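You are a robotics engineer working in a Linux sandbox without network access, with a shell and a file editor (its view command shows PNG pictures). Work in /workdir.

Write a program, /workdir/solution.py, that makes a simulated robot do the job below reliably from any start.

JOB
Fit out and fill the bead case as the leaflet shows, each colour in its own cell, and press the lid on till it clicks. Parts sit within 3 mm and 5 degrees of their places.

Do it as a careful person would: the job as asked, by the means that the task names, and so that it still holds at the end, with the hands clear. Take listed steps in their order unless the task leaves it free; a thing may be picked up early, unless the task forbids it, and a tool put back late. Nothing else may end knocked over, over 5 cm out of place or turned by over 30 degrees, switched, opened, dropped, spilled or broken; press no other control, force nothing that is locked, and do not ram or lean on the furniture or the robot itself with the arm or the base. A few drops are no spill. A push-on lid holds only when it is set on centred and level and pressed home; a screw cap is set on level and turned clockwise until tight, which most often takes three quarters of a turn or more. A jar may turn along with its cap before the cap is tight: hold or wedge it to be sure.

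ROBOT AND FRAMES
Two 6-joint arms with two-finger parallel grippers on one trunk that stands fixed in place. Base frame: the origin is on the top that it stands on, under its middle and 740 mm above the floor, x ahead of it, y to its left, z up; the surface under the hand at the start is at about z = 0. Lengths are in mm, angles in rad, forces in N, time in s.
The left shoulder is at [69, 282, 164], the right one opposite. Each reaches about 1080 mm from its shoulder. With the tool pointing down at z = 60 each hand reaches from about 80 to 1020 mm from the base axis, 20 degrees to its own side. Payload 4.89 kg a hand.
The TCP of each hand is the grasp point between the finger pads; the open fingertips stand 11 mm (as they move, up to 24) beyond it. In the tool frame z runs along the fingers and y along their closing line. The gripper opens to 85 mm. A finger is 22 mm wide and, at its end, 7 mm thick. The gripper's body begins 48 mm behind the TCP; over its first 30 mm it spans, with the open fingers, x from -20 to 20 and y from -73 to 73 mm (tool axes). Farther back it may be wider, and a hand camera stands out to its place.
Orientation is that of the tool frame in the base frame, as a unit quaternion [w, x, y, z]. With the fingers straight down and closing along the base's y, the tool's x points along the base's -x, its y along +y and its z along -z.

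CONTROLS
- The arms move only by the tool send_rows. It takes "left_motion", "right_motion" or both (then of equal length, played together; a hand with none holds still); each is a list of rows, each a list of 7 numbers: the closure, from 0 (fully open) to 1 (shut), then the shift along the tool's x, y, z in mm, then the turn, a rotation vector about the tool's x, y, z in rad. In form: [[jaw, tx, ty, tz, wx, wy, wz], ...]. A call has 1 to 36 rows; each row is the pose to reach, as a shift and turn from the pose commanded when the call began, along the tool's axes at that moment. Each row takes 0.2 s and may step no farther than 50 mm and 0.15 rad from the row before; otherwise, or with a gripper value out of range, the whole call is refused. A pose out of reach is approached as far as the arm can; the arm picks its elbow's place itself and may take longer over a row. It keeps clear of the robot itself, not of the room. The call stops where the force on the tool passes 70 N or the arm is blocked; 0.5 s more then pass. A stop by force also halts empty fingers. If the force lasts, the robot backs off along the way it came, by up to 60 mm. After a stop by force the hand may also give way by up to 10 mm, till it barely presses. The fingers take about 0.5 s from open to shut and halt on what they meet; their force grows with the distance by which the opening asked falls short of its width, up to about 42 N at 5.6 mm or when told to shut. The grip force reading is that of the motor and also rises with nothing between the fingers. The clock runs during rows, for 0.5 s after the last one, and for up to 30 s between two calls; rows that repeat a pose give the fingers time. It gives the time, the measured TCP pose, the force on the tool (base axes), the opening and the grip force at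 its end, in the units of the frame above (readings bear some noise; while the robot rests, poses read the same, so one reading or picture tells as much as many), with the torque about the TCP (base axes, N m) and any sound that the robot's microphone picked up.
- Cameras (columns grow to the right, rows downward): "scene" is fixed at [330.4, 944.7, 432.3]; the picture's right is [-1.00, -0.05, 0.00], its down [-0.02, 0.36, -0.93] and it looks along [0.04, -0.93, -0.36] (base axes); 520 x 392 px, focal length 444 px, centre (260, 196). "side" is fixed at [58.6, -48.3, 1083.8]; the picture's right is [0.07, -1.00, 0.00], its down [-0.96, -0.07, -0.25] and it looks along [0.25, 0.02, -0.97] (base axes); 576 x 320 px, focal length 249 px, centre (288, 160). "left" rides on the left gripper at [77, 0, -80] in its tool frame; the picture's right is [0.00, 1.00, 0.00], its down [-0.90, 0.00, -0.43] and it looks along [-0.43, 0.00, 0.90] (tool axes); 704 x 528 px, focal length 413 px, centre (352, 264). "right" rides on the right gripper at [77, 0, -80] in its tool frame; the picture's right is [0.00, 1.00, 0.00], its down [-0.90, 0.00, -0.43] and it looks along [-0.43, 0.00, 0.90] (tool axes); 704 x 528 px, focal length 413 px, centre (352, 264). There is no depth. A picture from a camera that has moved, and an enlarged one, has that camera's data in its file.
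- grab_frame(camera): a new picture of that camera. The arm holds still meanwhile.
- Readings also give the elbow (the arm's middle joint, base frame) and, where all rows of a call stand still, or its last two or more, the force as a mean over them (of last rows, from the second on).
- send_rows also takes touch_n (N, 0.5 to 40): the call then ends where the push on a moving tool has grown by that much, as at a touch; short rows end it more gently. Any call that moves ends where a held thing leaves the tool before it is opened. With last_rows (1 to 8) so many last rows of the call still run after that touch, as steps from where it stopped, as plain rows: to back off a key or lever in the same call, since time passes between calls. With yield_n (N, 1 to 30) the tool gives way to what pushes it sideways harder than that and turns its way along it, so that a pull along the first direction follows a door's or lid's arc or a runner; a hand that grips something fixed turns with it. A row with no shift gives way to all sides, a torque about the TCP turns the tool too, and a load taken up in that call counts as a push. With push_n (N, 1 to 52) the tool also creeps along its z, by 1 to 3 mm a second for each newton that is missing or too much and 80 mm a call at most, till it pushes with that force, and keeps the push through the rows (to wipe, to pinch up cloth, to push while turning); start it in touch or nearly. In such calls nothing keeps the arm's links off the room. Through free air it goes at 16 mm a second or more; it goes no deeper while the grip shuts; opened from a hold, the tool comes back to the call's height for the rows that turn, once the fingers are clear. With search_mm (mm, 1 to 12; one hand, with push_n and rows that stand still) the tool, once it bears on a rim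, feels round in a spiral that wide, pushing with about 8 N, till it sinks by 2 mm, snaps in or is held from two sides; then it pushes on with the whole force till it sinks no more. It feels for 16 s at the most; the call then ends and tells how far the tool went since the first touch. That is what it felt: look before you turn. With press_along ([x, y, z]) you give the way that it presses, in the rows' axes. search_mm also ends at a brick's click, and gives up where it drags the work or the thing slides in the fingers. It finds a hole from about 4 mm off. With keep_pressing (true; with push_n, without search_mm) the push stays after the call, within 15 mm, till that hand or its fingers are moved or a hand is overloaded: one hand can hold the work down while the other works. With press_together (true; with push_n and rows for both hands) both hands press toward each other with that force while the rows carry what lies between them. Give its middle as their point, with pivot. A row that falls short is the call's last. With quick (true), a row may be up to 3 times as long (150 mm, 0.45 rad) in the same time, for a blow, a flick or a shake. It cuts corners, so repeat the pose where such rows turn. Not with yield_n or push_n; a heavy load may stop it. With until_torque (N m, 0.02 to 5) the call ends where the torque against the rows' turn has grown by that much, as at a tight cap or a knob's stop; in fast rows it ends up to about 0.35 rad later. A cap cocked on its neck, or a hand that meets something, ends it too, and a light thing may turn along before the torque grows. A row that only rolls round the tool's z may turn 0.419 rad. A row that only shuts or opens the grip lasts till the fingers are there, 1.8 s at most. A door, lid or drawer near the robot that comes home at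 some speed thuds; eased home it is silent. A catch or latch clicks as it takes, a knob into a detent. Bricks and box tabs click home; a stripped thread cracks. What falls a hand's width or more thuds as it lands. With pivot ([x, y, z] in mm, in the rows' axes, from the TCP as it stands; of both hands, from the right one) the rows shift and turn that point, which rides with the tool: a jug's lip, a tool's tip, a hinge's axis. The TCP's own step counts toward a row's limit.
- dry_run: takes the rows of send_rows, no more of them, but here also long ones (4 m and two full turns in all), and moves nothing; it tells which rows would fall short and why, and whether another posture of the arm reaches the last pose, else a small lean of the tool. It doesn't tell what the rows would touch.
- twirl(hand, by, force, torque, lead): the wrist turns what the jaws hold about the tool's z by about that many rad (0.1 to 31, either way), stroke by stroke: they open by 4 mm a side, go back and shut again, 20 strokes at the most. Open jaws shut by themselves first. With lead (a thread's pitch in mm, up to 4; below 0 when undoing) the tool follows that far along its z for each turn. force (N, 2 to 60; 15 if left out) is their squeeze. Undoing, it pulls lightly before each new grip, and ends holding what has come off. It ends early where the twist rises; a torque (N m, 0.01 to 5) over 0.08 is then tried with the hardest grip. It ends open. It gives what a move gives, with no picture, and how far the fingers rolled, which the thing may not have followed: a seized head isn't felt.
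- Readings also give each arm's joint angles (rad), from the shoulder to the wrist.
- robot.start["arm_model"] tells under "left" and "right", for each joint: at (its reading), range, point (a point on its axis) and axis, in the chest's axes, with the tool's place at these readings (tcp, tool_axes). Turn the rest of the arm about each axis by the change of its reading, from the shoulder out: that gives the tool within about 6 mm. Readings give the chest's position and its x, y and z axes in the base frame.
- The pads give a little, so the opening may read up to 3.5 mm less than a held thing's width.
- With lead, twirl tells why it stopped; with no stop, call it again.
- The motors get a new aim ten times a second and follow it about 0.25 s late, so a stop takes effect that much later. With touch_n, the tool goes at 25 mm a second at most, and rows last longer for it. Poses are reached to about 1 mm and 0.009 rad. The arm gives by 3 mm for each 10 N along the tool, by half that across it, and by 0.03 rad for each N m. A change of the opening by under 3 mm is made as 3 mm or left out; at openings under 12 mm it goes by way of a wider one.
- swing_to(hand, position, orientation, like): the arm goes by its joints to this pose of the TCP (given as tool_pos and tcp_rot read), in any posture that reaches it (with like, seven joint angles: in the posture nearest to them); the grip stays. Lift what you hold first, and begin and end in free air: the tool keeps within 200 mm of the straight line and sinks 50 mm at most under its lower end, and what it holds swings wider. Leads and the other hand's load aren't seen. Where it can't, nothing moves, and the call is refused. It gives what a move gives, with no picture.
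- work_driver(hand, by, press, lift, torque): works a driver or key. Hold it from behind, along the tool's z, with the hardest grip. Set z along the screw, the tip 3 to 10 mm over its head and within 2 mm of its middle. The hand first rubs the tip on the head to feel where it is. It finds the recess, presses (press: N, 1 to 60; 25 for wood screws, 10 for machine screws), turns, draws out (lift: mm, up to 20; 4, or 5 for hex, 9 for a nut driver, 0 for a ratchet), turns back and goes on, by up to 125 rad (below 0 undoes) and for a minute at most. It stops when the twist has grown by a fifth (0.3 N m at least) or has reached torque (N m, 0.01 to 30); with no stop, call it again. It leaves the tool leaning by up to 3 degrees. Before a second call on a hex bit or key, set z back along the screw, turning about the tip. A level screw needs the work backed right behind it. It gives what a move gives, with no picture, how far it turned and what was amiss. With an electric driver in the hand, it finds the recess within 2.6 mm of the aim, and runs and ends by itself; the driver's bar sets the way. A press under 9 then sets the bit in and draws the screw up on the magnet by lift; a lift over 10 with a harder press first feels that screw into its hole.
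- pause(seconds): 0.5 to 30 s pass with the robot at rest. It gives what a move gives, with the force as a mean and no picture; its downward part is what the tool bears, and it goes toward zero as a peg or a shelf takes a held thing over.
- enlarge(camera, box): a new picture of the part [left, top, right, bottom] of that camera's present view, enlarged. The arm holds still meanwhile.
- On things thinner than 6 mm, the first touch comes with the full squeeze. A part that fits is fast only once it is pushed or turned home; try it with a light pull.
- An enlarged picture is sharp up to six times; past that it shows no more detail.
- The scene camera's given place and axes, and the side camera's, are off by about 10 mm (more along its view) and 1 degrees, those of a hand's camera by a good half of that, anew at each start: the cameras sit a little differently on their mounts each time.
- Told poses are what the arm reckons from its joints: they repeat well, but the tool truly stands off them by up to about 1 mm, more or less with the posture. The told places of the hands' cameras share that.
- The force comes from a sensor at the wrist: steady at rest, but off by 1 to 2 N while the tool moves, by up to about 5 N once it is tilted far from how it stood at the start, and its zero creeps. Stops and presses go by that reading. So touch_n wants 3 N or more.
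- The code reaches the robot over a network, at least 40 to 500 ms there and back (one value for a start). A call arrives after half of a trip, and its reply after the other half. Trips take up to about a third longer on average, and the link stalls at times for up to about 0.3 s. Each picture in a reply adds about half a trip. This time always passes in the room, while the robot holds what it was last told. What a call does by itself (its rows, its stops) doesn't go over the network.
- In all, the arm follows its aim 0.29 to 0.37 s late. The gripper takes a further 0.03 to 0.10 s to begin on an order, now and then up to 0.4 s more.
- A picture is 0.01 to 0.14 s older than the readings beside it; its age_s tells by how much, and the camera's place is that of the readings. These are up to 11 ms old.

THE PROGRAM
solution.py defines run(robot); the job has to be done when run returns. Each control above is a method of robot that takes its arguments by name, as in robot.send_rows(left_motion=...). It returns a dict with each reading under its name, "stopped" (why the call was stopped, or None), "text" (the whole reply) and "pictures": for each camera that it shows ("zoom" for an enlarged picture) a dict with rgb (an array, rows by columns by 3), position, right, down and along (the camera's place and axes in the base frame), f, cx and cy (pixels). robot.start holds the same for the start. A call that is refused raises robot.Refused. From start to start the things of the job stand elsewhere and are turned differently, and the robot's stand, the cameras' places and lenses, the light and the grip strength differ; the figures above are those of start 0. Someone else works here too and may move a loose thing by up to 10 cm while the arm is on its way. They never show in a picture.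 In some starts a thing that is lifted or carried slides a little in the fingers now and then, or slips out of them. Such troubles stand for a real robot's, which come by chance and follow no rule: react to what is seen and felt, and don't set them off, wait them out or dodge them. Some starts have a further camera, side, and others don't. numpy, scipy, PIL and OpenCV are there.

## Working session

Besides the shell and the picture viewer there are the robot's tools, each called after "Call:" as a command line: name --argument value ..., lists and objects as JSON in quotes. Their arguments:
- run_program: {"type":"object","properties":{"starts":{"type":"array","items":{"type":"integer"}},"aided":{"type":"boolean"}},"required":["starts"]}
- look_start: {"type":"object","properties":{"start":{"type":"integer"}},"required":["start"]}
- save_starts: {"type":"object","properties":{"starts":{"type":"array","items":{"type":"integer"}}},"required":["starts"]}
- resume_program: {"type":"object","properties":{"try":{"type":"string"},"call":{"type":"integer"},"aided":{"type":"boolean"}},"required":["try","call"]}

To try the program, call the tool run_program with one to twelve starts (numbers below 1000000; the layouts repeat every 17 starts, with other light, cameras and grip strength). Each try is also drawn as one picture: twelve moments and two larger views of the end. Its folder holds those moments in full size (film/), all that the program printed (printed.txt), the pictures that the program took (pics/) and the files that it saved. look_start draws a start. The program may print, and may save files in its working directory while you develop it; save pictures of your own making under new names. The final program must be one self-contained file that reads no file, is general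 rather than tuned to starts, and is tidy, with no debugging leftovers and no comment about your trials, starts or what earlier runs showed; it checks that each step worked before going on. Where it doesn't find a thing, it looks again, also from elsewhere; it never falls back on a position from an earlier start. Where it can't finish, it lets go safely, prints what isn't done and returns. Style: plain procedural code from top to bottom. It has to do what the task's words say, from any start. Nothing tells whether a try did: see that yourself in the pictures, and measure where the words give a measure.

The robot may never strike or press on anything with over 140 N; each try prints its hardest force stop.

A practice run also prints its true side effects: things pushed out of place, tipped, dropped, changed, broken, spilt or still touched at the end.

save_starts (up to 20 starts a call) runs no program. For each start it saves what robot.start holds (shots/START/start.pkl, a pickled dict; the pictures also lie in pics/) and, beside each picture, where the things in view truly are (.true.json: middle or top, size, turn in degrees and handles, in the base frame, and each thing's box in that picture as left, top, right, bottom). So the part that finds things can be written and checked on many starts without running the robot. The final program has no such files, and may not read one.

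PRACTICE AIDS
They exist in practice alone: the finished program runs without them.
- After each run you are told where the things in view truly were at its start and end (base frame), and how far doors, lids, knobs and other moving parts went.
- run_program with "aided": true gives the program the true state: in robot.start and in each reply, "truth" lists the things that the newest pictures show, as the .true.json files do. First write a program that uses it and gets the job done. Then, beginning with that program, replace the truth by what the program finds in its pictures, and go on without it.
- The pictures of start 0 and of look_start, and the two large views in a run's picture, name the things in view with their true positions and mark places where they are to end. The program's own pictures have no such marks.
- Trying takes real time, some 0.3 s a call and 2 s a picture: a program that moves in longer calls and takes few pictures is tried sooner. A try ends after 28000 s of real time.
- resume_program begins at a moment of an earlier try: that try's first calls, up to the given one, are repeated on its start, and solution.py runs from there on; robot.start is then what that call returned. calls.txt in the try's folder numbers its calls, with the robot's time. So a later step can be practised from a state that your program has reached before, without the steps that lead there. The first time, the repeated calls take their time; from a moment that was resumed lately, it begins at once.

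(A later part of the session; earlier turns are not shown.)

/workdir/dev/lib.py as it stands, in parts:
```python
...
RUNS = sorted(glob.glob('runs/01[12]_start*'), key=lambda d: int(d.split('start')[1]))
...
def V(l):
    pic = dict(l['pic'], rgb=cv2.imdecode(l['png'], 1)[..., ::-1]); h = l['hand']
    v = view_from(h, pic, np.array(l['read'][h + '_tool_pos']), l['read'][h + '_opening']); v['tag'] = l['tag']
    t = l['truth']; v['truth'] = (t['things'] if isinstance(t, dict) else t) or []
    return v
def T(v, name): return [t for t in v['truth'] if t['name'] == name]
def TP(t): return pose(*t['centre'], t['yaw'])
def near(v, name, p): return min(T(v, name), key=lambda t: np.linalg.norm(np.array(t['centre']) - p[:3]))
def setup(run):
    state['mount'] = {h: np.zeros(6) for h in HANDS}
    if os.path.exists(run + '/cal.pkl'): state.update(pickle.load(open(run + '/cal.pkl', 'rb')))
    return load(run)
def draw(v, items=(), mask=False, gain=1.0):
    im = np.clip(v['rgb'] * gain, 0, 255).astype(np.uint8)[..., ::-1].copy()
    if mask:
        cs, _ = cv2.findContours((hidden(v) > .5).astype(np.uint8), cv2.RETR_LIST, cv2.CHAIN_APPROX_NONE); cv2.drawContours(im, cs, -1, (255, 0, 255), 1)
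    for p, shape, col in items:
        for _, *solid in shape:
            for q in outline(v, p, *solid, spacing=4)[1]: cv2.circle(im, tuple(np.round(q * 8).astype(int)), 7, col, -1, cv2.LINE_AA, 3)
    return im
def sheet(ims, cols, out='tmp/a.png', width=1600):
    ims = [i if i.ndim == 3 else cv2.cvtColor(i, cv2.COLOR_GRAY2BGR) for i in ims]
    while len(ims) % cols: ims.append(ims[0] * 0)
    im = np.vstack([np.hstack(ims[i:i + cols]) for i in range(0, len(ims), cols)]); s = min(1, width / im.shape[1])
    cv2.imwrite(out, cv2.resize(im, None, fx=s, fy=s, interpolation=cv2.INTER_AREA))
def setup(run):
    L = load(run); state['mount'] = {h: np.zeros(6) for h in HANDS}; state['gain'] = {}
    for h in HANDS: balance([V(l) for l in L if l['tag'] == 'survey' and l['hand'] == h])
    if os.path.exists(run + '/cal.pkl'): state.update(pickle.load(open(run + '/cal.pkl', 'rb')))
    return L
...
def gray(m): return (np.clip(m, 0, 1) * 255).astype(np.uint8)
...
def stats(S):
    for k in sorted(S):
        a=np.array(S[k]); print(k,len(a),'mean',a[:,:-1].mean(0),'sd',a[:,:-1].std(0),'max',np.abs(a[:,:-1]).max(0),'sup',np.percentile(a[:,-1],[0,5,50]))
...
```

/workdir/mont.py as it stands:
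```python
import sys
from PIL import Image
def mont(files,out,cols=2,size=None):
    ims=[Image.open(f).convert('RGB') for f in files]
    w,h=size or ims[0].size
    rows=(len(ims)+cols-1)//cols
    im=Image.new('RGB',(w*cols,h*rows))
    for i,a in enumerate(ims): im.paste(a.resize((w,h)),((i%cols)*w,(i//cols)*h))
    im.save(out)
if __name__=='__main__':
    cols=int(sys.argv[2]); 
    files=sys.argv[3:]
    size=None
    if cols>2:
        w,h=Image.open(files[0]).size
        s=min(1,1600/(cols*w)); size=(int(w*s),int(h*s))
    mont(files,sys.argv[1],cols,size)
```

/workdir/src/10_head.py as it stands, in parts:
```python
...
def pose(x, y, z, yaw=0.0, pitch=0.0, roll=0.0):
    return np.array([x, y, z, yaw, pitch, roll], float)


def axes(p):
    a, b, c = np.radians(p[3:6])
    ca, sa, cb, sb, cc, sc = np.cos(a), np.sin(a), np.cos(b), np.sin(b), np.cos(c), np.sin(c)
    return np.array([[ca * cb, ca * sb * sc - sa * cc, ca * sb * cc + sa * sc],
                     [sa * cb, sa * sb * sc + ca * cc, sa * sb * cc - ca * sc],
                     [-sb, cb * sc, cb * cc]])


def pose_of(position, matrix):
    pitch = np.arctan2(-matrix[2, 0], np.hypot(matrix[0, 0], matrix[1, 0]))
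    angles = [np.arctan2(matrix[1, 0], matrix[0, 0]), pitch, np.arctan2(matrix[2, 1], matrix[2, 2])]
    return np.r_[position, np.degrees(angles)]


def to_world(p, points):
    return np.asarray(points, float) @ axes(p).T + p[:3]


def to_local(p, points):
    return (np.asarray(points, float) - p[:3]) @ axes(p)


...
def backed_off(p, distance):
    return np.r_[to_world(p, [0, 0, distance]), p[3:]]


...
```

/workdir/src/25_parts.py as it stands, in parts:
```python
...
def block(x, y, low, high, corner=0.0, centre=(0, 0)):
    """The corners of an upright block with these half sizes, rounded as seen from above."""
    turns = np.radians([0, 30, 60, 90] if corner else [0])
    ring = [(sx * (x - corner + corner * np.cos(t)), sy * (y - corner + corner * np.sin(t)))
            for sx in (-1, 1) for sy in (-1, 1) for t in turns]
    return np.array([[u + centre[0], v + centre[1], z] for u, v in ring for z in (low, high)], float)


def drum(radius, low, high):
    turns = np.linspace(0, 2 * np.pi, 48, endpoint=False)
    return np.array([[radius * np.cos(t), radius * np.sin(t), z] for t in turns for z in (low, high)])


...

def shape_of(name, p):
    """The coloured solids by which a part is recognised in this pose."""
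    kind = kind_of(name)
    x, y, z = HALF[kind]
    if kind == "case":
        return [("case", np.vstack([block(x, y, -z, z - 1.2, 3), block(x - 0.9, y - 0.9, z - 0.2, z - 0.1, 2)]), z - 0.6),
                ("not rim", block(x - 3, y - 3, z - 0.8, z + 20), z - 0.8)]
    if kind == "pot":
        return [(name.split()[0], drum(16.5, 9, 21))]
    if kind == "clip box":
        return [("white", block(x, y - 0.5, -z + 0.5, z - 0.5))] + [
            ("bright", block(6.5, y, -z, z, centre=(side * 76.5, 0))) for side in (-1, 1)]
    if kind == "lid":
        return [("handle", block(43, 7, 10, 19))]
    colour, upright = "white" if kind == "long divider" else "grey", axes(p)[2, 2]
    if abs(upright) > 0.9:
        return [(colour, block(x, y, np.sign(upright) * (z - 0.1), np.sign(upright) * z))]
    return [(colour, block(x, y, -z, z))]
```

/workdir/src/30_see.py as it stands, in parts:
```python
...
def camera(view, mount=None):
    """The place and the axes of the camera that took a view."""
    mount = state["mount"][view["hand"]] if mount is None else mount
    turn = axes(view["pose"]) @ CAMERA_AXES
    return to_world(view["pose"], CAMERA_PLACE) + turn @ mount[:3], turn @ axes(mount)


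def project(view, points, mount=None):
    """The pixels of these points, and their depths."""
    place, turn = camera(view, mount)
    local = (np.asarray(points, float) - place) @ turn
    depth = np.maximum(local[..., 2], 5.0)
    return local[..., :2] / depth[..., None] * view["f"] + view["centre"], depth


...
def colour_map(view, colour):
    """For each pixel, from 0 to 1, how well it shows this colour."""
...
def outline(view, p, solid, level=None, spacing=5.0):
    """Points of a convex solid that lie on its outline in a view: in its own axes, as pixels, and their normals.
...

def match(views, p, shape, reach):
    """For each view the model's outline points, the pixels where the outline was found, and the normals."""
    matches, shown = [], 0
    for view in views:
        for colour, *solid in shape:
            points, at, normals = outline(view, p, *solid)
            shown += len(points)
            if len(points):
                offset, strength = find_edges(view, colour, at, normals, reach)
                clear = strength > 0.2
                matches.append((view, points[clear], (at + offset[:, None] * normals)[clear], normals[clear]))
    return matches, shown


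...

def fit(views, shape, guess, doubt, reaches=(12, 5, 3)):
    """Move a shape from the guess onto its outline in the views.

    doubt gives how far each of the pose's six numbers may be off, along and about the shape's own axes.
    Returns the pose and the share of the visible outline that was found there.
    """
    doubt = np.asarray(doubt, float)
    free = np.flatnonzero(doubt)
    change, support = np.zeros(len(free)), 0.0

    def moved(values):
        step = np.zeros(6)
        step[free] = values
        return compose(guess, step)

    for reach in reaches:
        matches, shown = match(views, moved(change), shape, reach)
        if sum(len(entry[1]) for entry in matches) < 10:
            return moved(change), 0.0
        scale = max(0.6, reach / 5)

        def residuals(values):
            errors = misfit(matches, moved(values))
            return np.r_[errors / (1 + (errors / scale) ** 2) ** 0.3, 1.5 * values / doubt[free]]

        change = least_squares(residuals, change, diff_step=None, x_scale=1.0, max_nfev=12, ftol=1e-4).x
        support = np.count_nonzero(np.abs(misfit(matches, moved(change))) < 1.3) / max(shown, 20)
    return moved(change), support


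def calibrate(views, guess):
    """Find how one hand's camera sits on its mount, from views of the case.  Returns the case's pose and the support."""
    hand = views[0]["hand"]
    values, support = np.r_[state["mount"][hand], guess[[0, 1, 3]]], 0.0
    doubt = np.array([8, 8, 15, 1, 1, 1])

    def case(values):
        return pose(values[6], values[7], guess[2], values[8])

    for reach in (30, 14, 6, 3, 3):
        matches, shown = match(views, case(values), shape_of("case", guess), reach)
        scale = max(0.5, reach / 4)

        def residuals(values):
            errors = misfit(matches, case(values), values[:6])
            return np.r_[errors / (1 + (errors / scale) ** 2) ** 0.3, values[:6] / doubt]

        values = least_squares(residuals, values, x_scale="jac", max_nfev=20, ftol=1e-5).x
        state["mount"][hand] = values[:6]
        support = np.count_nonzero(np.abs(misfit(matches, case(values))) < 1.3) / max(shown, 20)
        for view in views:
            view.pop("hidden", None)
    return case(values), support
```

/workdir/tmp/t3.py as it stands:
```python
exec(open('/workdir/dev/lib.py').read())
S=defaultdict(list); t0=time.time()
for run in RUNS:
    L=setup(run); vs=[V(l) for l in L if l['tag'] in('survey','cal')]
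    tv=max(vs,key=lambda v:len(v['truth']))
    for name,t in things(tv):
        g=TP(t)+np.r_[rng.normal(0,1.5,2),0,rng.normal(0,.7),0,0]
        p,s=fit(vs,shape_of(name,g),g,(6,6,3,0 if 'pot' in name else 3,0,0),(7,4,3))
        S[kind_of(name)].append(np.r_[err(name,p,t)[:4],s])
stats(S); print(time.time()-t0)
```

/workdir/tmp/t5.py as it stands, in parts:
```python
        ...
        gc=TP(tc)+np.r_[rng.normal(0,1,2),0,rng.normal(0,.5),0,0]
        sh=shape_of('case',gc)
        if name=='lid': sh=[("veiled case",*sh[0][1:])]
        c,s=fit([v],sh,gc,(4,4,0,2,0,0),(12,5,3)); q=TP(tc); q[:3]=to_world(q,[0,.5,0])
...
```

```bash
cd /workdir; cat > tmp/t6.py <<'E'
exec(open('/workdir/dev/lib.py').read())
def zoom(v,p,shape,half=(130,85),k=2.0,gain=1.2):
    c=project(v,p[:3])[0]; x0=int(np.clip(c[0]-half[0],0,704-2*half[0])); y0=int(np.clip(c[1]-half[1],0,528-2*half[1]))
    im=draw(v,gain=gain)[y0:y0+2*half[1],x0:x0+2*half[0]]; im=cv2.resize(im,None,fx=k,fy=k,interpolation=cv2.INTER_CUBIC)
    for _,*s in shape:
        for u in (outline(v,p,*s,spacing=4)[1]-[x0,y0]+.5)*k-.5: cv2.circle(im,tuple(np.round(u).astype(int)),1,(0,0,255),-1)
    return im
ims=[]
L=setup('runs/012_start2')
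for i,n,name in ((4,'case lid','lid'),(19,'case lid','lid'),(160,'case lid','lid'),(15,'clip box','clip box'),(7,'clip box','clip box'),(19,'clip box','clip box'),(7,'bead pot','orange pot'),(17,'long divider','long divider'),(50,'short divider','short divider')):
    v=V(L[i]); ts=T(v,n); t=ts[1] if 'pot' in n else ts[0]; p=TP(t)
    ims.append(zoom(v,p,shape_of(name,p)))
sheet(ims,3)
E
python tmp/t6.py
```

```text
(no output)
```

View /workdir/tmp/a.png

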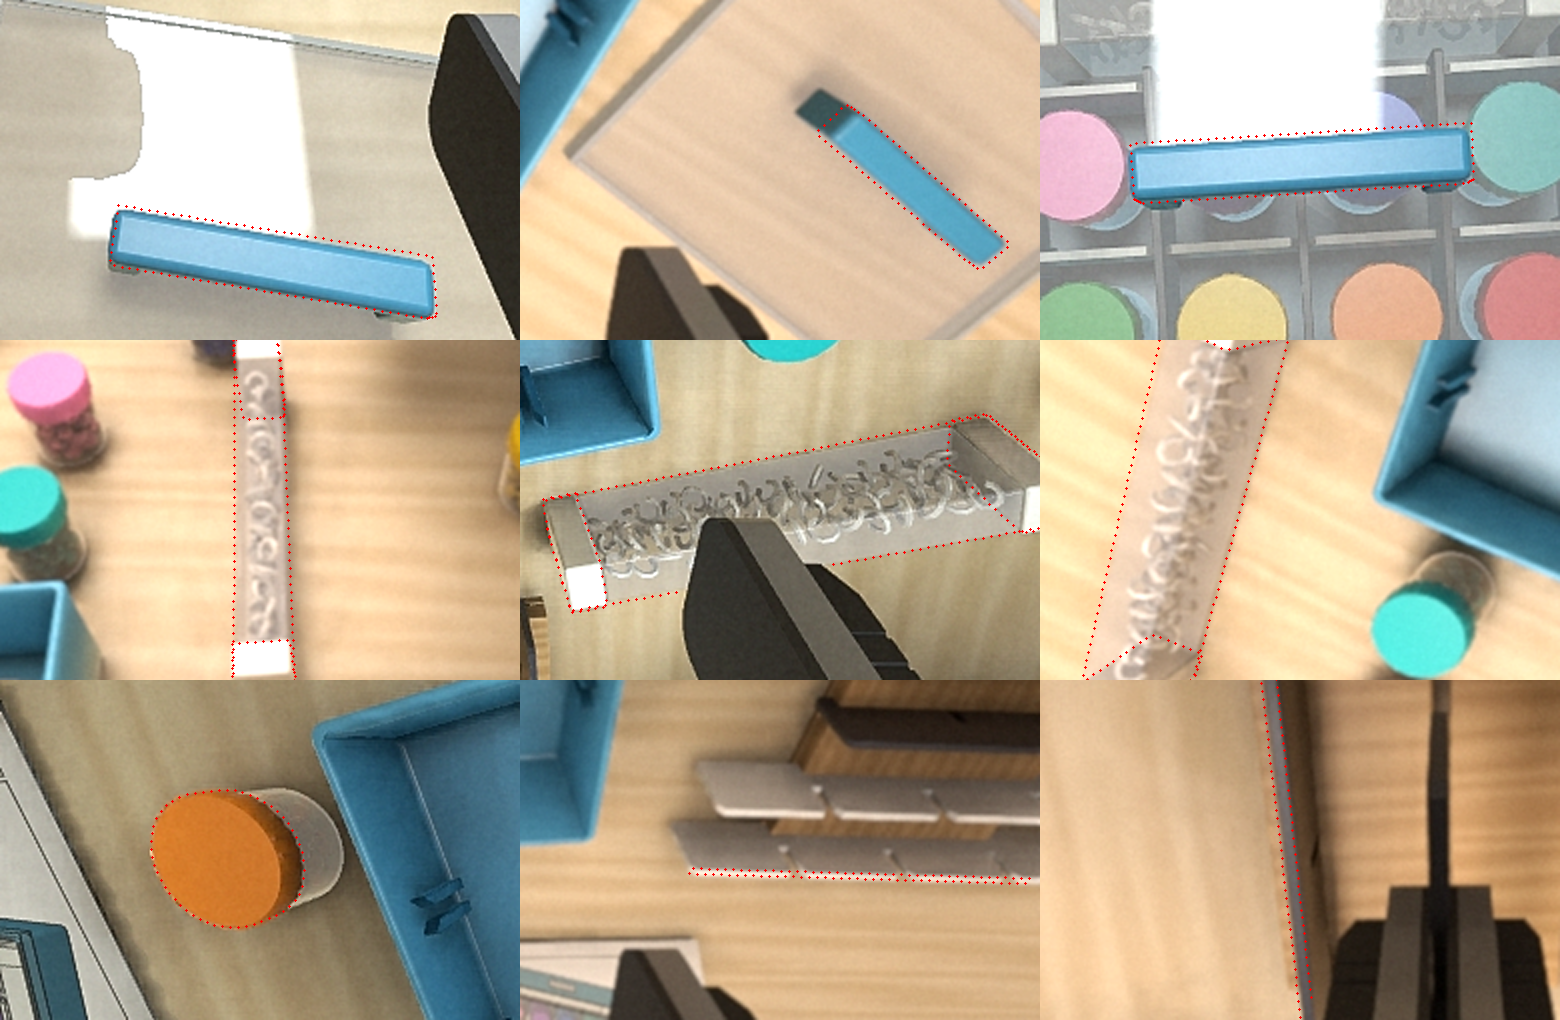

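```bash
cd /workdir; python - <<'E'
s=open('src/25_parts.py').read()
old=s[s.index('    if kind == "pot":'):]
new='''    if kind == "pot":
        return [(name.split()[0], np.vstack([drum(16.5, 10, 20.3), drum(15.8, 9.3, 21)]))]
    if kind == "lid":
        bar = np.vstack([block(41, 6.9, 12, 17), block(43, 5, 12, 17), block(41, 5, 10, 19)])
        return [("handle", bar)] + [("handle", block(5, 6, -8, 10, centre=(side * 37.5, 0)), -8) for side in (-1, 1)]
    if kind == "clip box":
        caps = [upper_face(p, block(6.5, y, -z, z, centre=(side * 76.5, 0))) for side in (-1, 1)]
        return [("white", block(x, y - 0.5, 0.5 - z, z - 0.5))] + [("bright", cap) for cap in caps]
    plate = block(x, y, -z, z)
    return [("white" if kind == "long divider" else "grey", upper_face(p, plate) if abs(axes(p)[2, 2]) > 0.9 else plate)]
'''
s=s.replace(old,new)
s=s.replace('''def shape_of(''','''def upper_face(p, solid):
    """The corners of the block's face that looks up in this pose."""
    up = axes(p)[2]
    axis = np.argmax(np.abs(up))
    heights = solid[:, axis] * np.sign(up[axis])
    return solid[heights > heights.max() - 0.01]


def shape_of(''')
open('src/25_parts.py','w').write(s)
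s=open('src/10_head.py').read()
s=s.replace('''    angles = [np.arctan2(matrix[1, 0], matrix[0, 0]), pitch, np.arctan2(matrix[2, 1], matrix[2, 2])]
''','''    angles = [np.arctan2(matrix[1, 0], matrix[0, 0]), pitch, np.arctan2(matrix[2, 1], matrix[2, 2])]
    if np.cos(pitch) < 1e-6:
        angles = [np.arctan2(-matrix[0, 1], matrix[1, 1]), pitch, 0.0]
''')
open('src/10_head.py','w').write(s)
E
python tmp/t5.py | grep -E "held"; python tmp/t4.py | grep -E "hover|near"
cat > tmp/t8.py <<'E'
exec(open('/workdir/dev/lib.py').read())
S=defaultdict(list)
for run in RUNS:
    if run.endswith(('start8','start0','start7')): continue
    L=setup(run)
    for l in [l for l in L if l['tag']=='placed short divider'][-1:]+[l for l in L if l['tag']=='filled']:
        v=V(l); q=TP(T(v,'bead case')[0]); q[:3]=to_world(q,[0,.5,0])
        c,s=fit([v],shape_of('case',q),q,(4,4,0,2,0,0))
        for n in ('long divider','short divider'):
            for t in T(v,n):
                p,s=fit([v],shape_of(n,TP(t)),TP(t),(2,3,0,1,0,0),(6,3)); e=to_local(c,p[:3]); e2=to_local(q,TP(t)[:3])
                S[n,int(round(e2[1] if 'long' in n else e2[0]/45)/(1 if 'short' in n else 17)),l['tag'][:4]].append(np.r_[e[:2],e2[:2],s])
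stats(S)
E
python tmp/t8.py; ls start0/pics; cat start0/pics/000_side.json | head -c 600
```

```text
('clip box', 'held') 14 mean [-0.22 -0.08 -1.14 -0.01  0.12] sd [0.56 0.52 2.15 0.23 1.81] max [1.6  1.66 4.94 0.44 3.99] sup [0.56 0.57 0.79]
('lid', 'held') 14 mean [ 0.22  0.09 -1.5   0.18 -3.  ] sd [0.97 0.41 0.51 0.33 0.87] max [2.   0.91 2.47 0.76 4.18] sup [0.69 0.7  0.75]
('long divider', 'held') 26 mean [-0.06 -0.31  1.41 -0.06  1.82] sd [0.46 0.51 2.41 0.22 2.17] max [1.02 1.4  6.75 0.6  6.26] sup [0.51 0.52 0.96]
('pot', 'held') 112 mean [-0.84 -0.14  0.66  0.    0.  ] sd [0.5  0.59 0.5  0.   0.  ] max [2.44 1.88 1.79 0.   0.  ] sup [0.83 0.86 0.96]
('short divider', 'held') 42 mean [-0.3  -0.11 -0.83 -0.02 -0.4 ] sd [0.67 0.38 1.57 0.23 0.42] max [1.87 0.84 3.98 0.65 1.39] sup [0.   0.32 0.85]
runs/012_start0 24 hover long divider [-2.54 -0.64  0.    0.53] 0.99
runs/012_start0 24 near long divider [-2.58 -0.74  0.    0.52] 0.99
runs/012_start3 24 near long divider [-2.31  0.15  0.    0.1 ] 0.99
runs/012_start3 32 near long divider [-2.52  0.15  0.    0.11] 0.97
runs/012_start4 32 near long divider [-2.48 -0.88  0.    0.17] 0.98
runs/011_start5 24 hover long divider [-2.55 -0.15  0.    0.41] 0.99
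runs/011_start5 24 near long divider [-2.54  0.1   0.    0.45] 0.98
runs/012_start10 32 near long divider [-2.23  0.38  0.   -0.09] 0.96
runs/012_start10 40 hover short divider [-5.83 -0.53  0.    0.2 ] 0.87
runs/012_start12 24 near long divider [-2.78  0.04  0.    0.46] 0.97
runs/012_start12 32 near long divider [-2.8   0.37  0.    0.59] 0.82
runs/012_start12 40 near short divider [-2.71  0.52  0.    0.33] 0.98
runs/012_start13 32 near long divider [-2.31 -0.58  0.    0.07] 0.98
('clip box', 'hover') 14 mean [ 0.05 -0.12 -0.08] sd [0.45 0.65 0.28] max [0.81 1.29 0.57] sup [0.68 0.71 0.82]
('clip box', 'near') 14 mean [ 0.2  -0.13 -0.09] sd [0.4  0.53 0.29] max [0.78 1.25 0.52] sup [0.56 0.62 0.73]
('lid', 'hover') 15 mean [ 0.12 -0.03  0.  ] sd [0.52 0.61 0.28] max [0.93 1.39 0.51] sup [0.66 0.81 0.88]
('lid', 'near') 15 mean [ 0.25 -0.04  0.06] sd [0.53 0.5  0.33] max [1.09 1.36 0.69] sup [0.46 0.52 0.71]
('long divider', 'hover') 27 mean [-0.08 -0.05  0.07] sd [0.9  0.43 0.26] max [2.55 0.94 0.53] sup [0.93 0.94 0.96]
('long divider', 'near') 27 mean [-1.24 -0.07  0.07] sd [1.26 0.42 0.27] max [2.8  0.88 0.59] sup [0.8  0.81 0.96]
('pot', 'hover') 142 mean [-0.17 -0.06  0.  ] sd [0.44 0.46 0.  ] max [1.81 1.2  0.  ] sup [0.59 0.88 1.  ]
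('pot', 'near') 142 mean [-0.25 -0.05  0.  ] sd [0.45 0.45 0.  ] max [1.62 1.32 0.  ] sup [0.55 0.8  0.95]
('short divider', 'hover') 42 mean [-0.83 -0.27  0.16] sd [0.97 0.42 0.22] max [5.83 1.59 0.56] sup [0.69 0.79 0.93]
('short divider', 'near') 42 mean [-1.   -0.12  0.08] sd [0.65 0.43 0.2 ] max [2.71 1.49 0.56] sup [0.77 0.81 0.94]
('long divider', -2, 'fill') 11 mean [ -0.24 -34.11   0.12 -34.02] sd [1.26 0.18 0.39 0.49] max [ 1.99 34.3   0.81 34.63] sup [0.84 0.84 0.88]
('long divider', -2, 'plac') 11 mean [ -1.17 -34.2    0.07 -34.03] sd [1.29 0.23 0.32 0.48] max [ 2.78 34.45  0.62 34.63] sup [0.83 0.84 0.86]
('long divider', 0, 'fill') 3 mean [ 0.39 16.58  0.3  16.5 ] sd [1.53 0.07 0.24 0.  ] max [ 1.76 16.67  0.59 16.5 ] sup [0.89 0.89 0.89]
('long divider', 0, 'plac') 3 mean [-0.51 16.45  0.4  16.49] sd [1.79 0.08 0.28 0.  ] max [ 2.02 16.53  0.59 16.5 ] sup [0.81 0.81 0.83]
('long divider', 1, 'fill') 8 mean [-0.5  16.86  0.1  17.04] sd [1.26 0.24 0.21 0.49] max [ 1.61 17.27  0.37 17.61] sup [0.86 0.87 0.9 ]
('long divider', 1, 'plac') 8 mean [-1.18 16.77  0.12 17.17] sd [1.19 0.25 0.19 0.5 ] max [ 1.94 17.09  0.37 17.61] sup [0.64 0.7  0.83]
('short divider', -1, 'fill') 11 mean [-44.93  12.83 -44.91  13.17] sd [0.27 0.38 0.33 0.66] max [45.46 13.61 45.53 14.28] sup [0.76 0.78 0.84]
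('short divider', -1, 'plac') 11 mean [-44.59  12.88 -44.88  13.15] sd [0.32 0.82 0.34 0.66] max [45.19 14.26 45.53 14.28] sup [0.65 0.66 0.74]
('short divider', 0, 'fill') 11 mean [ 0.22 12.88  0.17 13.17] sd [0.27 0.44 0.37 0.65] max [ 0.7  13.63  0.91 14.53] sup [0.76 0.77 0.8 ]
('short divider', 0, 'plac') 11 mean [ 0.29 12.99  0.29 13.25] sd [0.31 0.8  0.28 0.64] max [ 0.86 14.75  0.91 14.53] sup [0.69 0.7  0.74]
('short divider', 1, 'fill') 11 mean [45.23 13.21 45.18 13.33] sd [0.23 0.64 0.25 0.6 ] max [45.6  14.4  45.55 14.16] sup [0.68 0.69 0.76]
('short divider', 1, 'plac') 11 mean [45.09 12.96 45.2  13.35] sd [0.25 0.77 0.26 0.58] max [45.56 14.36 45.55 14.16] sup [0.66 0.67 0.8 ]
000_left.json
000_left.png
000_right.json
000_right.png
000_scene.json
000_scene.png
000_side.json
000_side.png
{"position": [58.6, -48.3, 1083.8], "right": [0.0691, -0.9976, 0.0], "down": [-0.9647, -0.0668, -0.2549], "along": [0.2543, 0.0176, -0.967], "f": 249.2, "cx": 288.0, "cy": 160.0, "age_s": 0.027}
```

View /workdir/start0/pics/000_side.png

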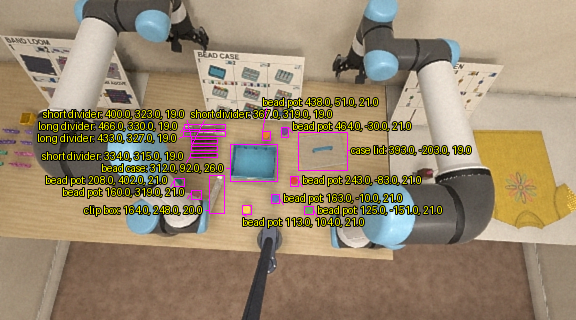

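```bash
cd /workdir; ls runs/00[2-6]*/pics | head -70 | tr '\n' ' '; cat > tmp/t6.py <<'E'
exec(open('/workdir/dev/lib.py').read())
def crop(v,p,pt,marks,half=(50,50),k=3.2,gain=1.3):
    c=project(v,to_world(p,pt))[0]; x0=int(np.clip(c[0]-half[0],0,704-2*half[0])); y0=int(np.clip(c[1]-half[1],0,528-2*half[1]))
    im=draw(v,gain=gain)[y0:y0+2*half[1],x0:x0+2*half[0]]; im=cv2.resize(im,None,fx=k,fy=k,interpolation=cv2.INTER_CUBIC)
    for u in (project(v,to_world(p,marks))[0]-[x0,y0]+.5)*k-.5: cv2.circle(im,tuple(np.round(u).astype(int)),2,(0,0,255),-1)
    return im
ims=[]
for run in ('runs/012_start12','runs/012_start10'):
    L=setup(run)
    for i,n,h in ((24,'long divider',89.5),(40,'short divider',54)):
        v=V(L[i]); p=TP(near(v,n,backed_off(v['pose'],-45)))
        for s in (-1,1): ims.append(crop(v,p,[s*h,0,15],[[s*h,y,z] for y in(-4,4) for z in (15,-15)]+[[s*(h-3),y,15] for y in (-6,6)]))
    v=V(L[32]); p=TP(T(v,'short divider')[0]); ims.append(crop(v,p,[-50,0,5],[[-54,0,15],[-54,0,-15],[54,0,15]]))
sheet(ims,5)
E
python tmp/t6.py
```

```text
runs/002_start0/pics: 000_left.json 000_left.png 000_right.json 000_right.png 000_scene.json 000_scene.png 000_side.json 000_side.png 003_left.json 003_left.png 004_zoom.json 004_zoom.png 005_zoom.json 005_zoom.png 006_zoom.json 006_zoom.png 007_zoom.json 007_zoom.png  runs/003_start0/pics: 000_left.json 000_left.png 000_right.json 000_right.png 000_scene.json 000_scene.png 000_side.json 000_side.png 003_left.json 003_left.png 004_zoom.json 004_zoom.png 005_zoom.json 005_zoom.png 006_zoom.json 006_zoom.png 007_zoom.json 007_zoom.png 010_left.json 010_left.png 012_left.json 012_left.png 014_left.json 014_left.png 017_left.json 017_left.png 019_left.json 019_left.png 021_left.json 021_left.png 025_right.json 025_right.png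 027_right.json 027_right.png  runs/003_start10/pics: 000_left.json 000_left.png 000_right.json 000_right.png 000_scene.json 000_scene.png 000_side.json 000_side.png 003_left.json 003_left.png 004_zoom.json 004_zoom.png 005_zoom.json 
```

View /workdir/tmp/a.png

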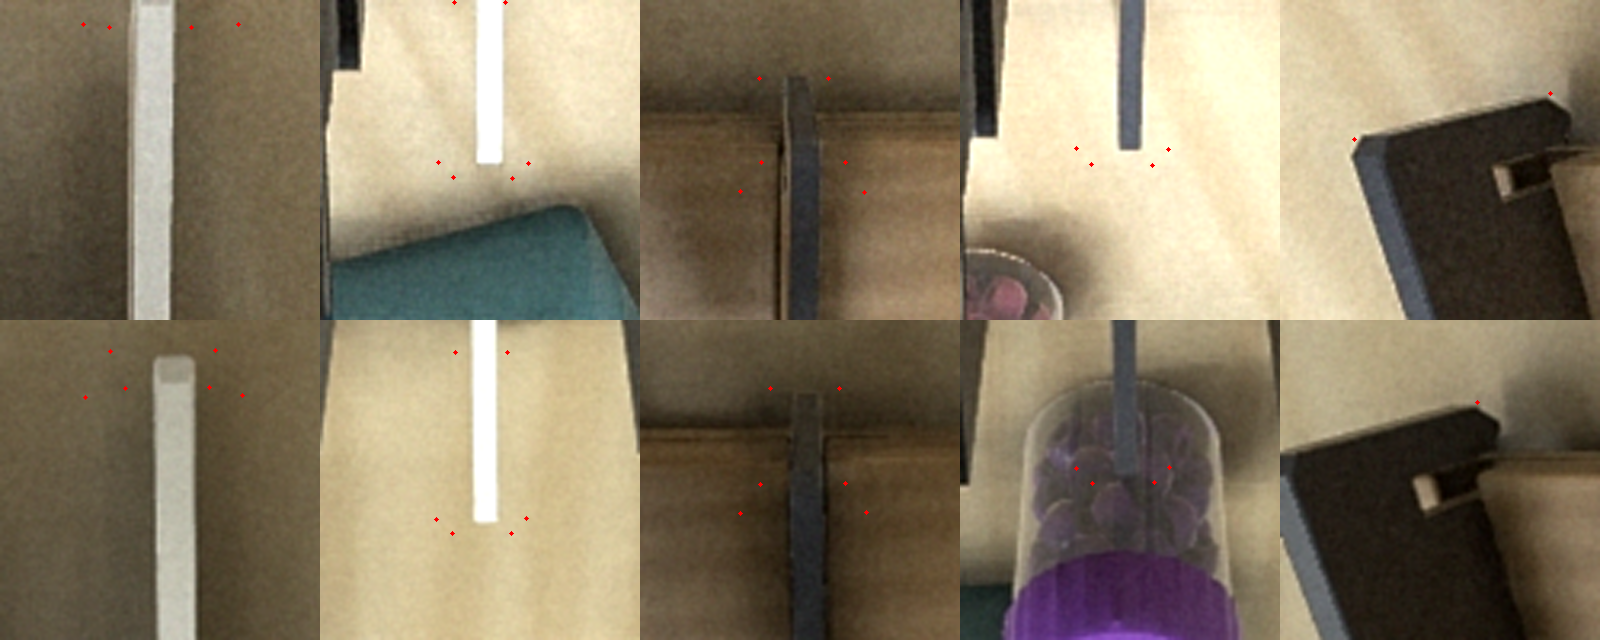

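```bash
cd /workdir; python - <<'E'
s=open('src/25_parts.py').read()
old=s[s.index('    plate = block(x, y, -z, z)'):]
new='''    plate = np.vstack([block(x - 3, y, -z, z), block(x, y, 3 - z, z - 3)])
    long, standing = kind == "long divider", abs(axes(p)[2, 2]) > 0.9
    if standing and abs(eye[1]) < 6:
        return [("white" if long else "dark", plate)]
    return [("white" if long else "grey", upper_face(p, plate) if standing else plate)]
'''
s=s.replace(old,new).replace('''def shape_of(name, p):
    """The coloured solids by which a part is recognised in this pose."""''','''def shape_of(name, p, eye):
    """The coloured solids by which a part in this pose is recognised from a place given in its own axes."""''')
s=s.replace('''        return [("case", np.vstack([block(x, y, -z, z - 1.2, 3), block(x - 0.9, y - 0.9, z - 0.2, z - 0.1, 2)]), z - 0.6),
                ("not rim", block(x - 3, y - 3, z - 0.8, z + 20), z - 0.8)]''','''        body = np.vstack([block(x, y, -z, z - 1.2, 3), block(x - 0.9, y - 0.9, z - 0.2, z - 0.1, 2)])
        mouth = block(x - 3, y - 3, z - 0.8, z + 20)
        return [(name, body, z - 0.6)] + ([("not rim", mouth, z - 0.8)] if name == "case" else [])''')
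s=s.replace('np.vstack([drum(16.5, 10, 20.3), drum(15.8, 9.3, 21)])','np.vstack([drum(16.55, 9.6, 20.6), drum(16.1, 9.1, 21)])')
open('src/25_parts.py','w').write(s)
s=open('src/30_see.py').read()
s=s.replace('def match(views, p, shape, reach):','def match(views, name, p, reach):').replace('for colour, *solid in shape:','for colour, *solid in shape_of(name, p, to_local(p, camera(view)[0])):')
s=s.replace('def fit(views, shape, guess,','def fit(views, name, guess,').replace('match(views, moved(change), shape, reach)','match(views, name, moved(change), reach)').replace('match(views, case(values), shape_of("case", guess), reach)','match(views, "case", case(values), reach)')
s=s.replace('Move a shape from','Move a part from').replace("the shape's own axes","the part's own axes")
open('src/30_see.py','w').write(s)
s=open('dev/lib.py').read()
s=s.replace('''    for p, shape, col in items:
        for _, *solid in shape:''','''    for p, name, col in items:
        for _, *solid in shape_of(name, p, to_local(p, camera(v)[0])):''')
open('dev/lib.py','w').write(s)
import re
for f in ('t3','t4','t5','t8'):
    s=open(f'tmp/{f}.py').read(); s=re.sub(r"shape_of\((name|n|'case'),(g|q|TP\(t\))\)",r"\1",s)
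    s=s.replace("sh=shape_of('case',gc)","sh='case'").replace('sh=[("veiled case",*sh[0][1:])]','sh="veiled case"')
    open(f'tmp/{f}.py','w').write(s)
E
python tmp/t5.py | grep -E "held" & python tmp/t4.py | grep -E "hover|near"; wait; python mont.py 2>/dev/null | head -3; python - <<'E'
import cv2,numpy as np
ims=[cv2.resize(cv2.imread(f'/workdir/runs/003_start0/pics/00{i}_zoom.png'),(800,600)) for i in (4,5,6,7)]
cv2.imwrite('/workdir/tmp/a.png',np.vstack([np.hstack(ims[:2]),np.hstack(ims[2:])])[::-1,::-1])
E
```

```text
('clip box', 'held') 14 mean [-0.22 -0.08 -1.14 -0.01  0.12] sd [0.56 0.52 2.15 0.23 1.81] max [1.6  1.66 4.94 0.44 3.99] sup [0.56 0.57 0.79]
('lid', 'held') 14 mean [ 0.22  0.09 -1.5   0.18 -3.  ] sd [0.97 0.41 0.51 0.33 0.87] max [2.   0.91 2.47 0.76 4.18] sup [0.69 0.7  0.75]
('long divider', 'held') 26 mean [-0.17 -0.29 -0.19 -0.1   0.2 ] sd [0.47 0.47 1.3  0.17 0.62] max [1.02 1.39 3.34 0.41 1.5 ] sup [0.87 0.9  0.98]
('pot', 'held') 112 mean [ 0.05 -0.14 -0.55  0.    0.  ] sd [0.5  0.6  0.52 0.   0.  ] max [1.54 1.87 1.67 0.   0.  ] sup [0.78 0.85 0.96]
('short divider', 'held') 42 mean [ 0.09 -0.06 -0.77  0.04 -0.23] sd [0.96 0.53 1.49 0.31 0.5 ] max [3.08 1.18 4.26 1.15 2.13] sup [0.   0.24 0.75]
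runs/012_start3 40 hover short divider [-0.12 -0.08  0.    0.11] 0.21
runs/012_start3 40 near short divider [-0.09  0.1   0.    0.16] 0.26
runs/012_start3 48 near short divider [-0.81 -0.03  0.    0.1 ] 0.26
runs/012_start3 56 near short divider [-0.64  0.11  0.    0.13] 0.22
runs/011_start5 56 hover short divider [-0.37 -0.7   0.    0.18] 0.25
runs/012_start10 40 hover short divider [-1.87  0.98  0.    0.14] 0.26
runs/012_start10 40 near short divider [-1.76  0.59  0.   -0.61] 0.19
runs/012_start11 56 near short divider [-3.46  0.13  0.   -0.15] 0.96
runs/012_start12 40 near short divider [0.12 0.53 0.   0.4 ] 0.25
('clip box', 'hover') 14 mean [ 0.05 -0.12 -0.08] sd [0.45 0.65 0.28] max [0.81 1.29 0.57] sup [0.68 0.71 0.82]
('clip box', 'near') 14 mean [ 0.2  -0.13 -0.09] sd [0.4  0.53 0.29] max [0.78 1.25 0.52] sup [0.56 0.62 0.73]
('lid', 'hover') 15 mean [ 0.12 -0.03  0.  ] sd [0.52 0.61 0.28] max [0.93 1.39 0.51] sup [0.66 0.81 0.88]
('lid', 'near') 15 mean [ 0.25 -0.04  0.06] sd [0.53 0.5  0.33] max [1.09 1.36 0.69] sup [0.46 0.52 0.71]
('long divider', 'hover') 27 mean [ 0.27 -0.02  0.07] sd [0.53 0.46 0.25] max [1.53 1.1  0.54] sup [0.95 0.96 0.99]
('long divider', 'near') 27 mean [ 0.42 -0.05  0.08] sd [0.44 0.44 0.25] max [1.56 0.83 0.54] sup [0.89 0.92 0.97]
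('pot', 'hover') 142 mean [-0.19 -0.05  0.  ] sd [0.44 0.45 0.  ] max [1.81 1.2  0.  ] sup [0.68 0.88 1.  ]
('pot', 'near') 142 mean [-0.31 -0.04  0.  ] sd [0.45 0.45 0.  ] max [1.75 1.34 0.  ] sup [0.51 0.73 0.94]
('short divider', 'hover') 42 mean [ 0.64 -0.48  0.43] sd [0.95 0.62 0.62] max [2.04 1.9  1.74] sup [0.21 0.26 0.49]
('short divider', 'near') 42 mean [ 0.6  -0.21  0.22] sd [1.03 0.47 0.42] max [3.46 1.81 1.23] sup [0.19 0.25 0.45]
```

View /workdir/tmp/a.png

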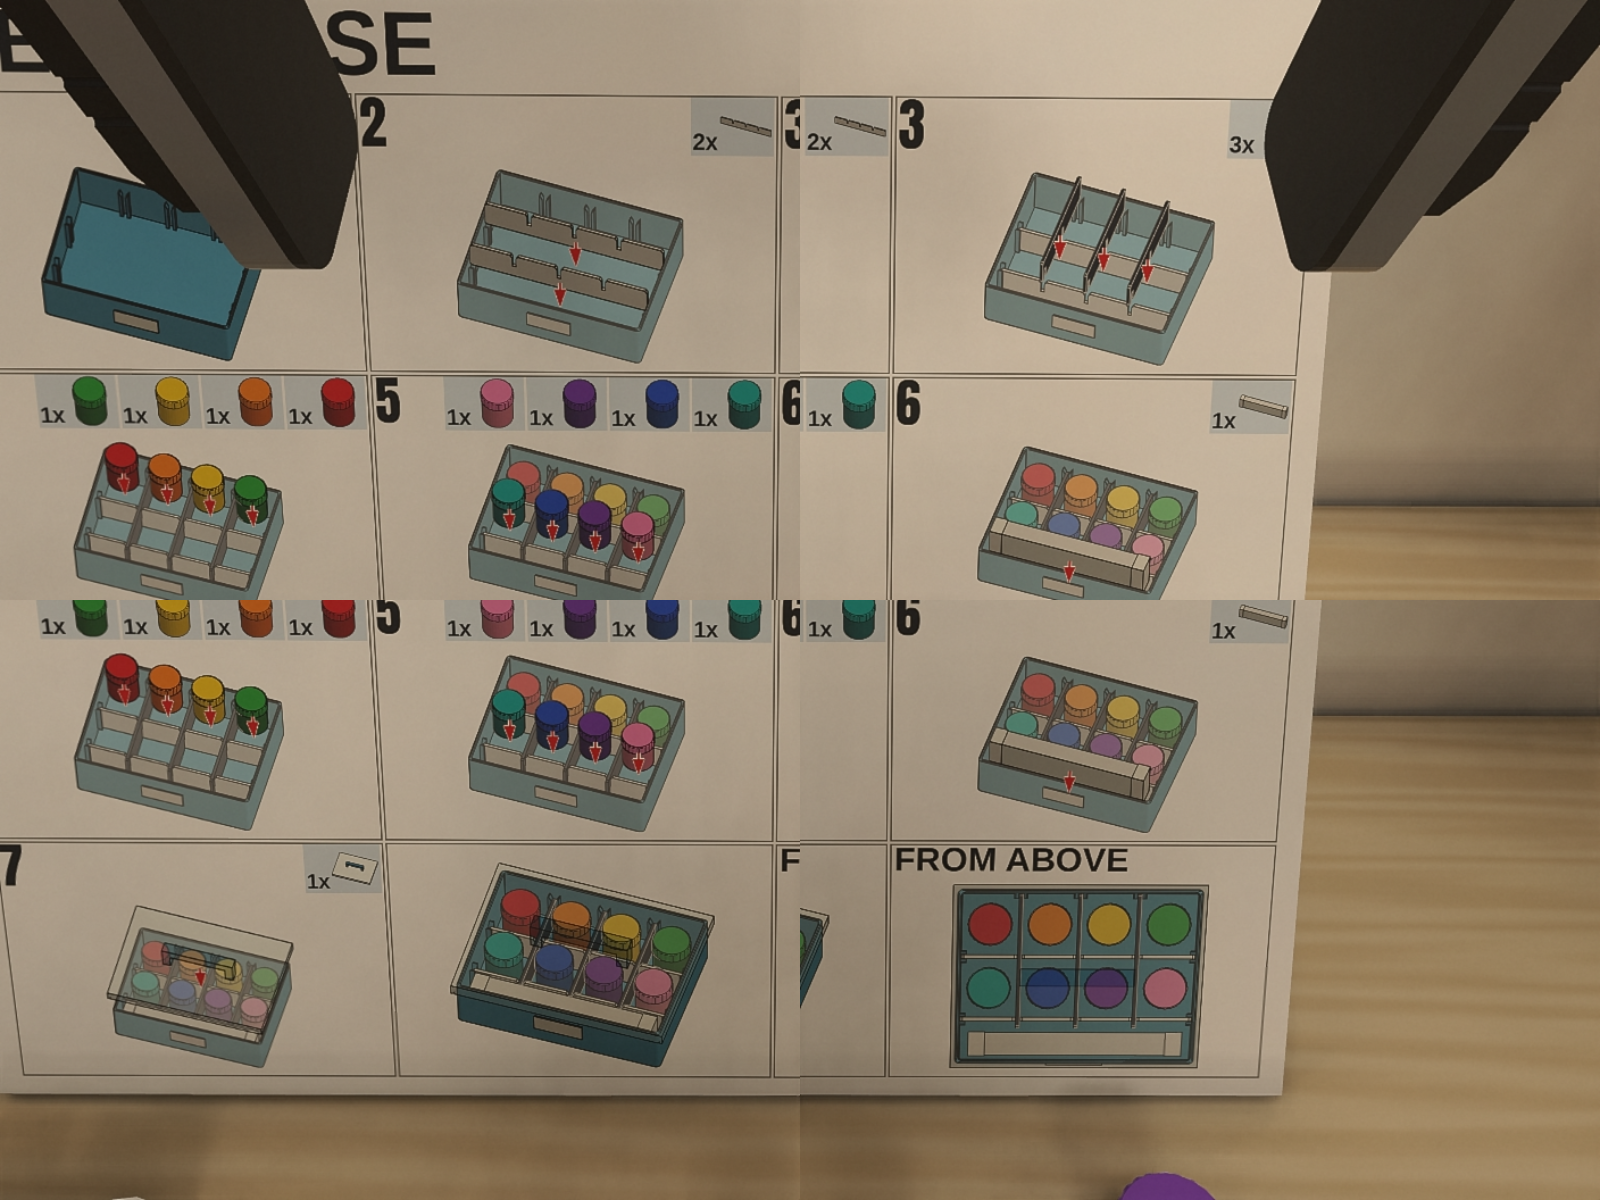

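```bash
cd /workdir; python - <<'E'
s=open('src/25_parts.py').read()
s=s.replace('''        return [("white" if long else "dark", plate)]
''','''        return [("white", plate)] if long else [("grey", plate[plate[:, 2] > 0]), ("dark", plate, 3 - z)]
''')
open('src/25_parts.py','w').write(s)
E
python tmp/t5.py | grep -E "short" & python tmp/t4.py | grep -E "short"; wait
```

```text
('short divider', 'case') 42 mean [ 0.12 -0.14 -0.07] sd [0.39 0.36 0.18] max [1.05 1.26 0.46] sup [0.81 0.88 0.97]
('short divider', 'held') 42 mean [-0.08 -0.14 -0.65 -0.01 -0.02] sd [0.65 0.4  1.38 0.22 0.79] max [1.77 0.88 3.56 0.58 2.29] sup [0.   0.43 0.85]
('short divider', 'rel') 42 mean [ 0.19  0.01 -0.06] sd [0.6  0.37 0.26] max [1.73 0.9  0.62] sup [0.81 0.88 0.97]
runs/011_start1 56 hover short divider [ 2.74 -0.25  0.    0.56] 0.97
runs/011_start1 56 both short divider [ 2.43 -0.1   0.    0.57] 0.89
runs/012_start8 40 hover short divider [ 2.35 -0.9   0.    0.2 ] 0.97
runs/012_start10 40 hover short divider [-5.1  -0.52  0.    0.21] 0.82
runs/012_start10 40 both short divider [-4.78 -0.05  0.   -0.22] 0.58
runs/012_start11 56 near short divider [-3.46  0.13  0.   -0.15] 0.96
runs/012_start11 56 both short divider [-3.31  0.21  0.   -0.13] 0.86
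('short divider', 'both') 42 mean [ 0.25 -0.17  0.1 ] sd [1.18 0.43 0.21] max [4.78 1.53 0.57] sup [0.58 0.75 0.89]
('short divider', 'hover') 42 mean [ 0.44 -0.27  0.16] sd [1.2  0.42 0.21] max [5.1  1.59 0.56] sup [0.71 0.8  0.91]
('short divider', 'near') 42 mean [ 0.26 -0.12  0.08] sd [0.84 0.44 0.2 ] max [3.46 1.49 0.56] sup [0.73 0.81 0.91]
```

```bash
cd /workdir; cat >> dev/lib.py <<'E'
def crop(v,p,pt,marks,half=(50,50),k=3.2,gain=1.3,colour=None):
    c=project(v,to_world(p,pt))[0]; x0=int(np.clip(c[0]-half[0],0,704-2*half[0])); y0=int(np.clip(c[1]-half[1],0,528-2*half[1]))
    im=(draw(v,gain=gain) if colour is None else cv2.cvtColor(gray(colour_map(v,colour)),8))[y0:y0+2*half[1],x0:x0+2*half[0]]; im=cv2.resize(im,None,fx=k,fy=k,interpolation=cv2.INTER_CUBIC)
    for u in (project(v,to_world(p,marks))[0]-[x0,y0]+.5)*k-.5: cv2.circle(im,tuple(np.round(u).astype(int)),2,(0,0,255),-1)
    return im
E
cat > tmp/t6.py <<'E'
exec(open('/workdir/dev/lib.py').read())
ims=[];m=[]
for run,i in (('runs/012_start10',39),('runs/012_start11',56),('runs/011_start1',55),('runs/012_start8',39)):
    L=setup(run); h=54
    v=V(L[i]); p=TP(near(v,'short divider',backed_off(v['pose'],-45)))
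    for s in (-1,1):
        mk=[[s*h,y,z] for y in(-4,4) for z in (12,-12)]+[[s*(h-3),y,15] for y in (-6,6)]
        ims.append(crop(v,p,[s*h,0,10],mk,(25,40),4)); m.append(crop(v,p,[s*h,0,10],mk,(25,40),4,colour='grey'))
sheet(ims+m,8)
E
python tmp/t6.py
```

```text
(no output)
```

View /workdir/tmp/a.png

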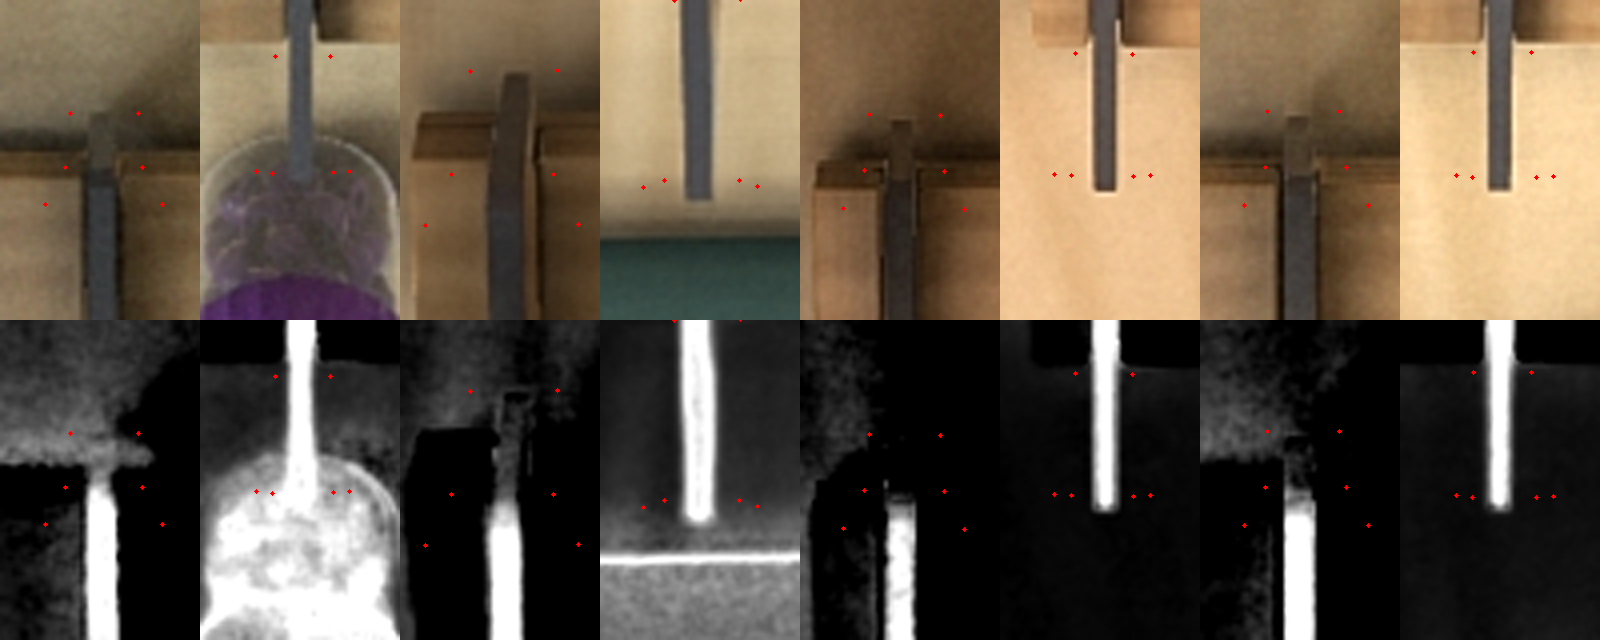

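```bash
cd /workdir; sed -i 's/(6,6,3,0 if/(6,6,0,0 if/' tmp/t3.py; python tmp/t3.py; python - <<'E'
s=open('/workdir/src/25_parts.py').read()
s=s.replace('''    return [("white" if long else "grey", upper_face(p, plate) if standing else plate)]
''','''    if standing:
        return [("white", upper_face(p, plate))] if long else [("grey", upper_face(p, plate)), ("dark", plate)]
    return [("white" if long else "grey", plate)]
''')
open('/workdir/src/25_parts.py','w').write(s)
E
python tmp/t3.py | grep short
```

```text
case 14 mean [ 0.09  0.66  0.   -0.05] sd [0.38 0.61 0.   0.28] max [0.94 2.14 0.   0.53] sup [0.71 0.81 0.96]
clip box 14 mean [ 0.03  0.14  0.   -0.02] sd [0.35 0.56 0.   0.31] max [0.66 1.06 0.   0.46] sup [0.43 0.53 0.66]
lid 14 mean [ 0.04 -0.08  0.   -0.02] sd [0.6  0.49 0.   0.32] max [1.7  1.34 0.   0.53] sup [0.6  0.72 0.83]
long divider 28 mean [ 3.23 -0.21  0.    0.14] sd [1.46 0.4  0.   0.32] max [5.61 1.22 0.   0.86] sup [0.67 0.68 0.78]
pot 112 mean [ 0.03 -0.05  0.    0.  ] sd [0.47 0.45 0.   0.  ] max [1.41 1.12 0.   0.  ] sup [0.76 0.87 0.98]
short divider 42 mean [ 2.68 -0.03  0.    0.2 ] sd [1.49 0.42 0.   0.36] max [4.72 1.16 0.   1.17] sup [0.6  0.68 0.85]
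37.86869716644287
short divider 42 mean [ 0.33 -0.02  0.    0.22] sd [0.61 0.36 0.   0.37] max [2.42 0.93 0.   1.26] sup [0.55 0.56 0.65]
```

```bash
cd /workdir; python - <<'E'
s=open('/workdir/src/25_parts.py').read()
s=s.replace('''        return [("white", upper_face(p, plate))] if long else [("grey", upper_face(p, plate)), ("dark", plate)]
''','''        top = upper_face(p, block(x - 0.5, y, -z, z))
        return [("white", top)] if long else [("grey", top), ("dark", plate)]
''')
open('/workdir/src/25_parts.py','w').write(s)
E
sed -i 's/for name,t in things(tv):/for name,t in [e for e in things(tv) if "divider" in e[0]]:/' tmp/t3.py; python tmp/t3.py
```

```text
long divider 28 mean [ 1.56 -0.21  0.    0.13] sd [0.62 0.41 0.   0.32] max [3.38 1.22 0.   0.86] sup [0.68 0.68 0.8 ]
short divider 42 mean [ 0.74 -0.02  0.    0.22] sd [0.47 0.37 0.   0.37] max [1.93 0.94 0.   1.19] sup [0.56 0.6  0.69]
18.05100965499878
```

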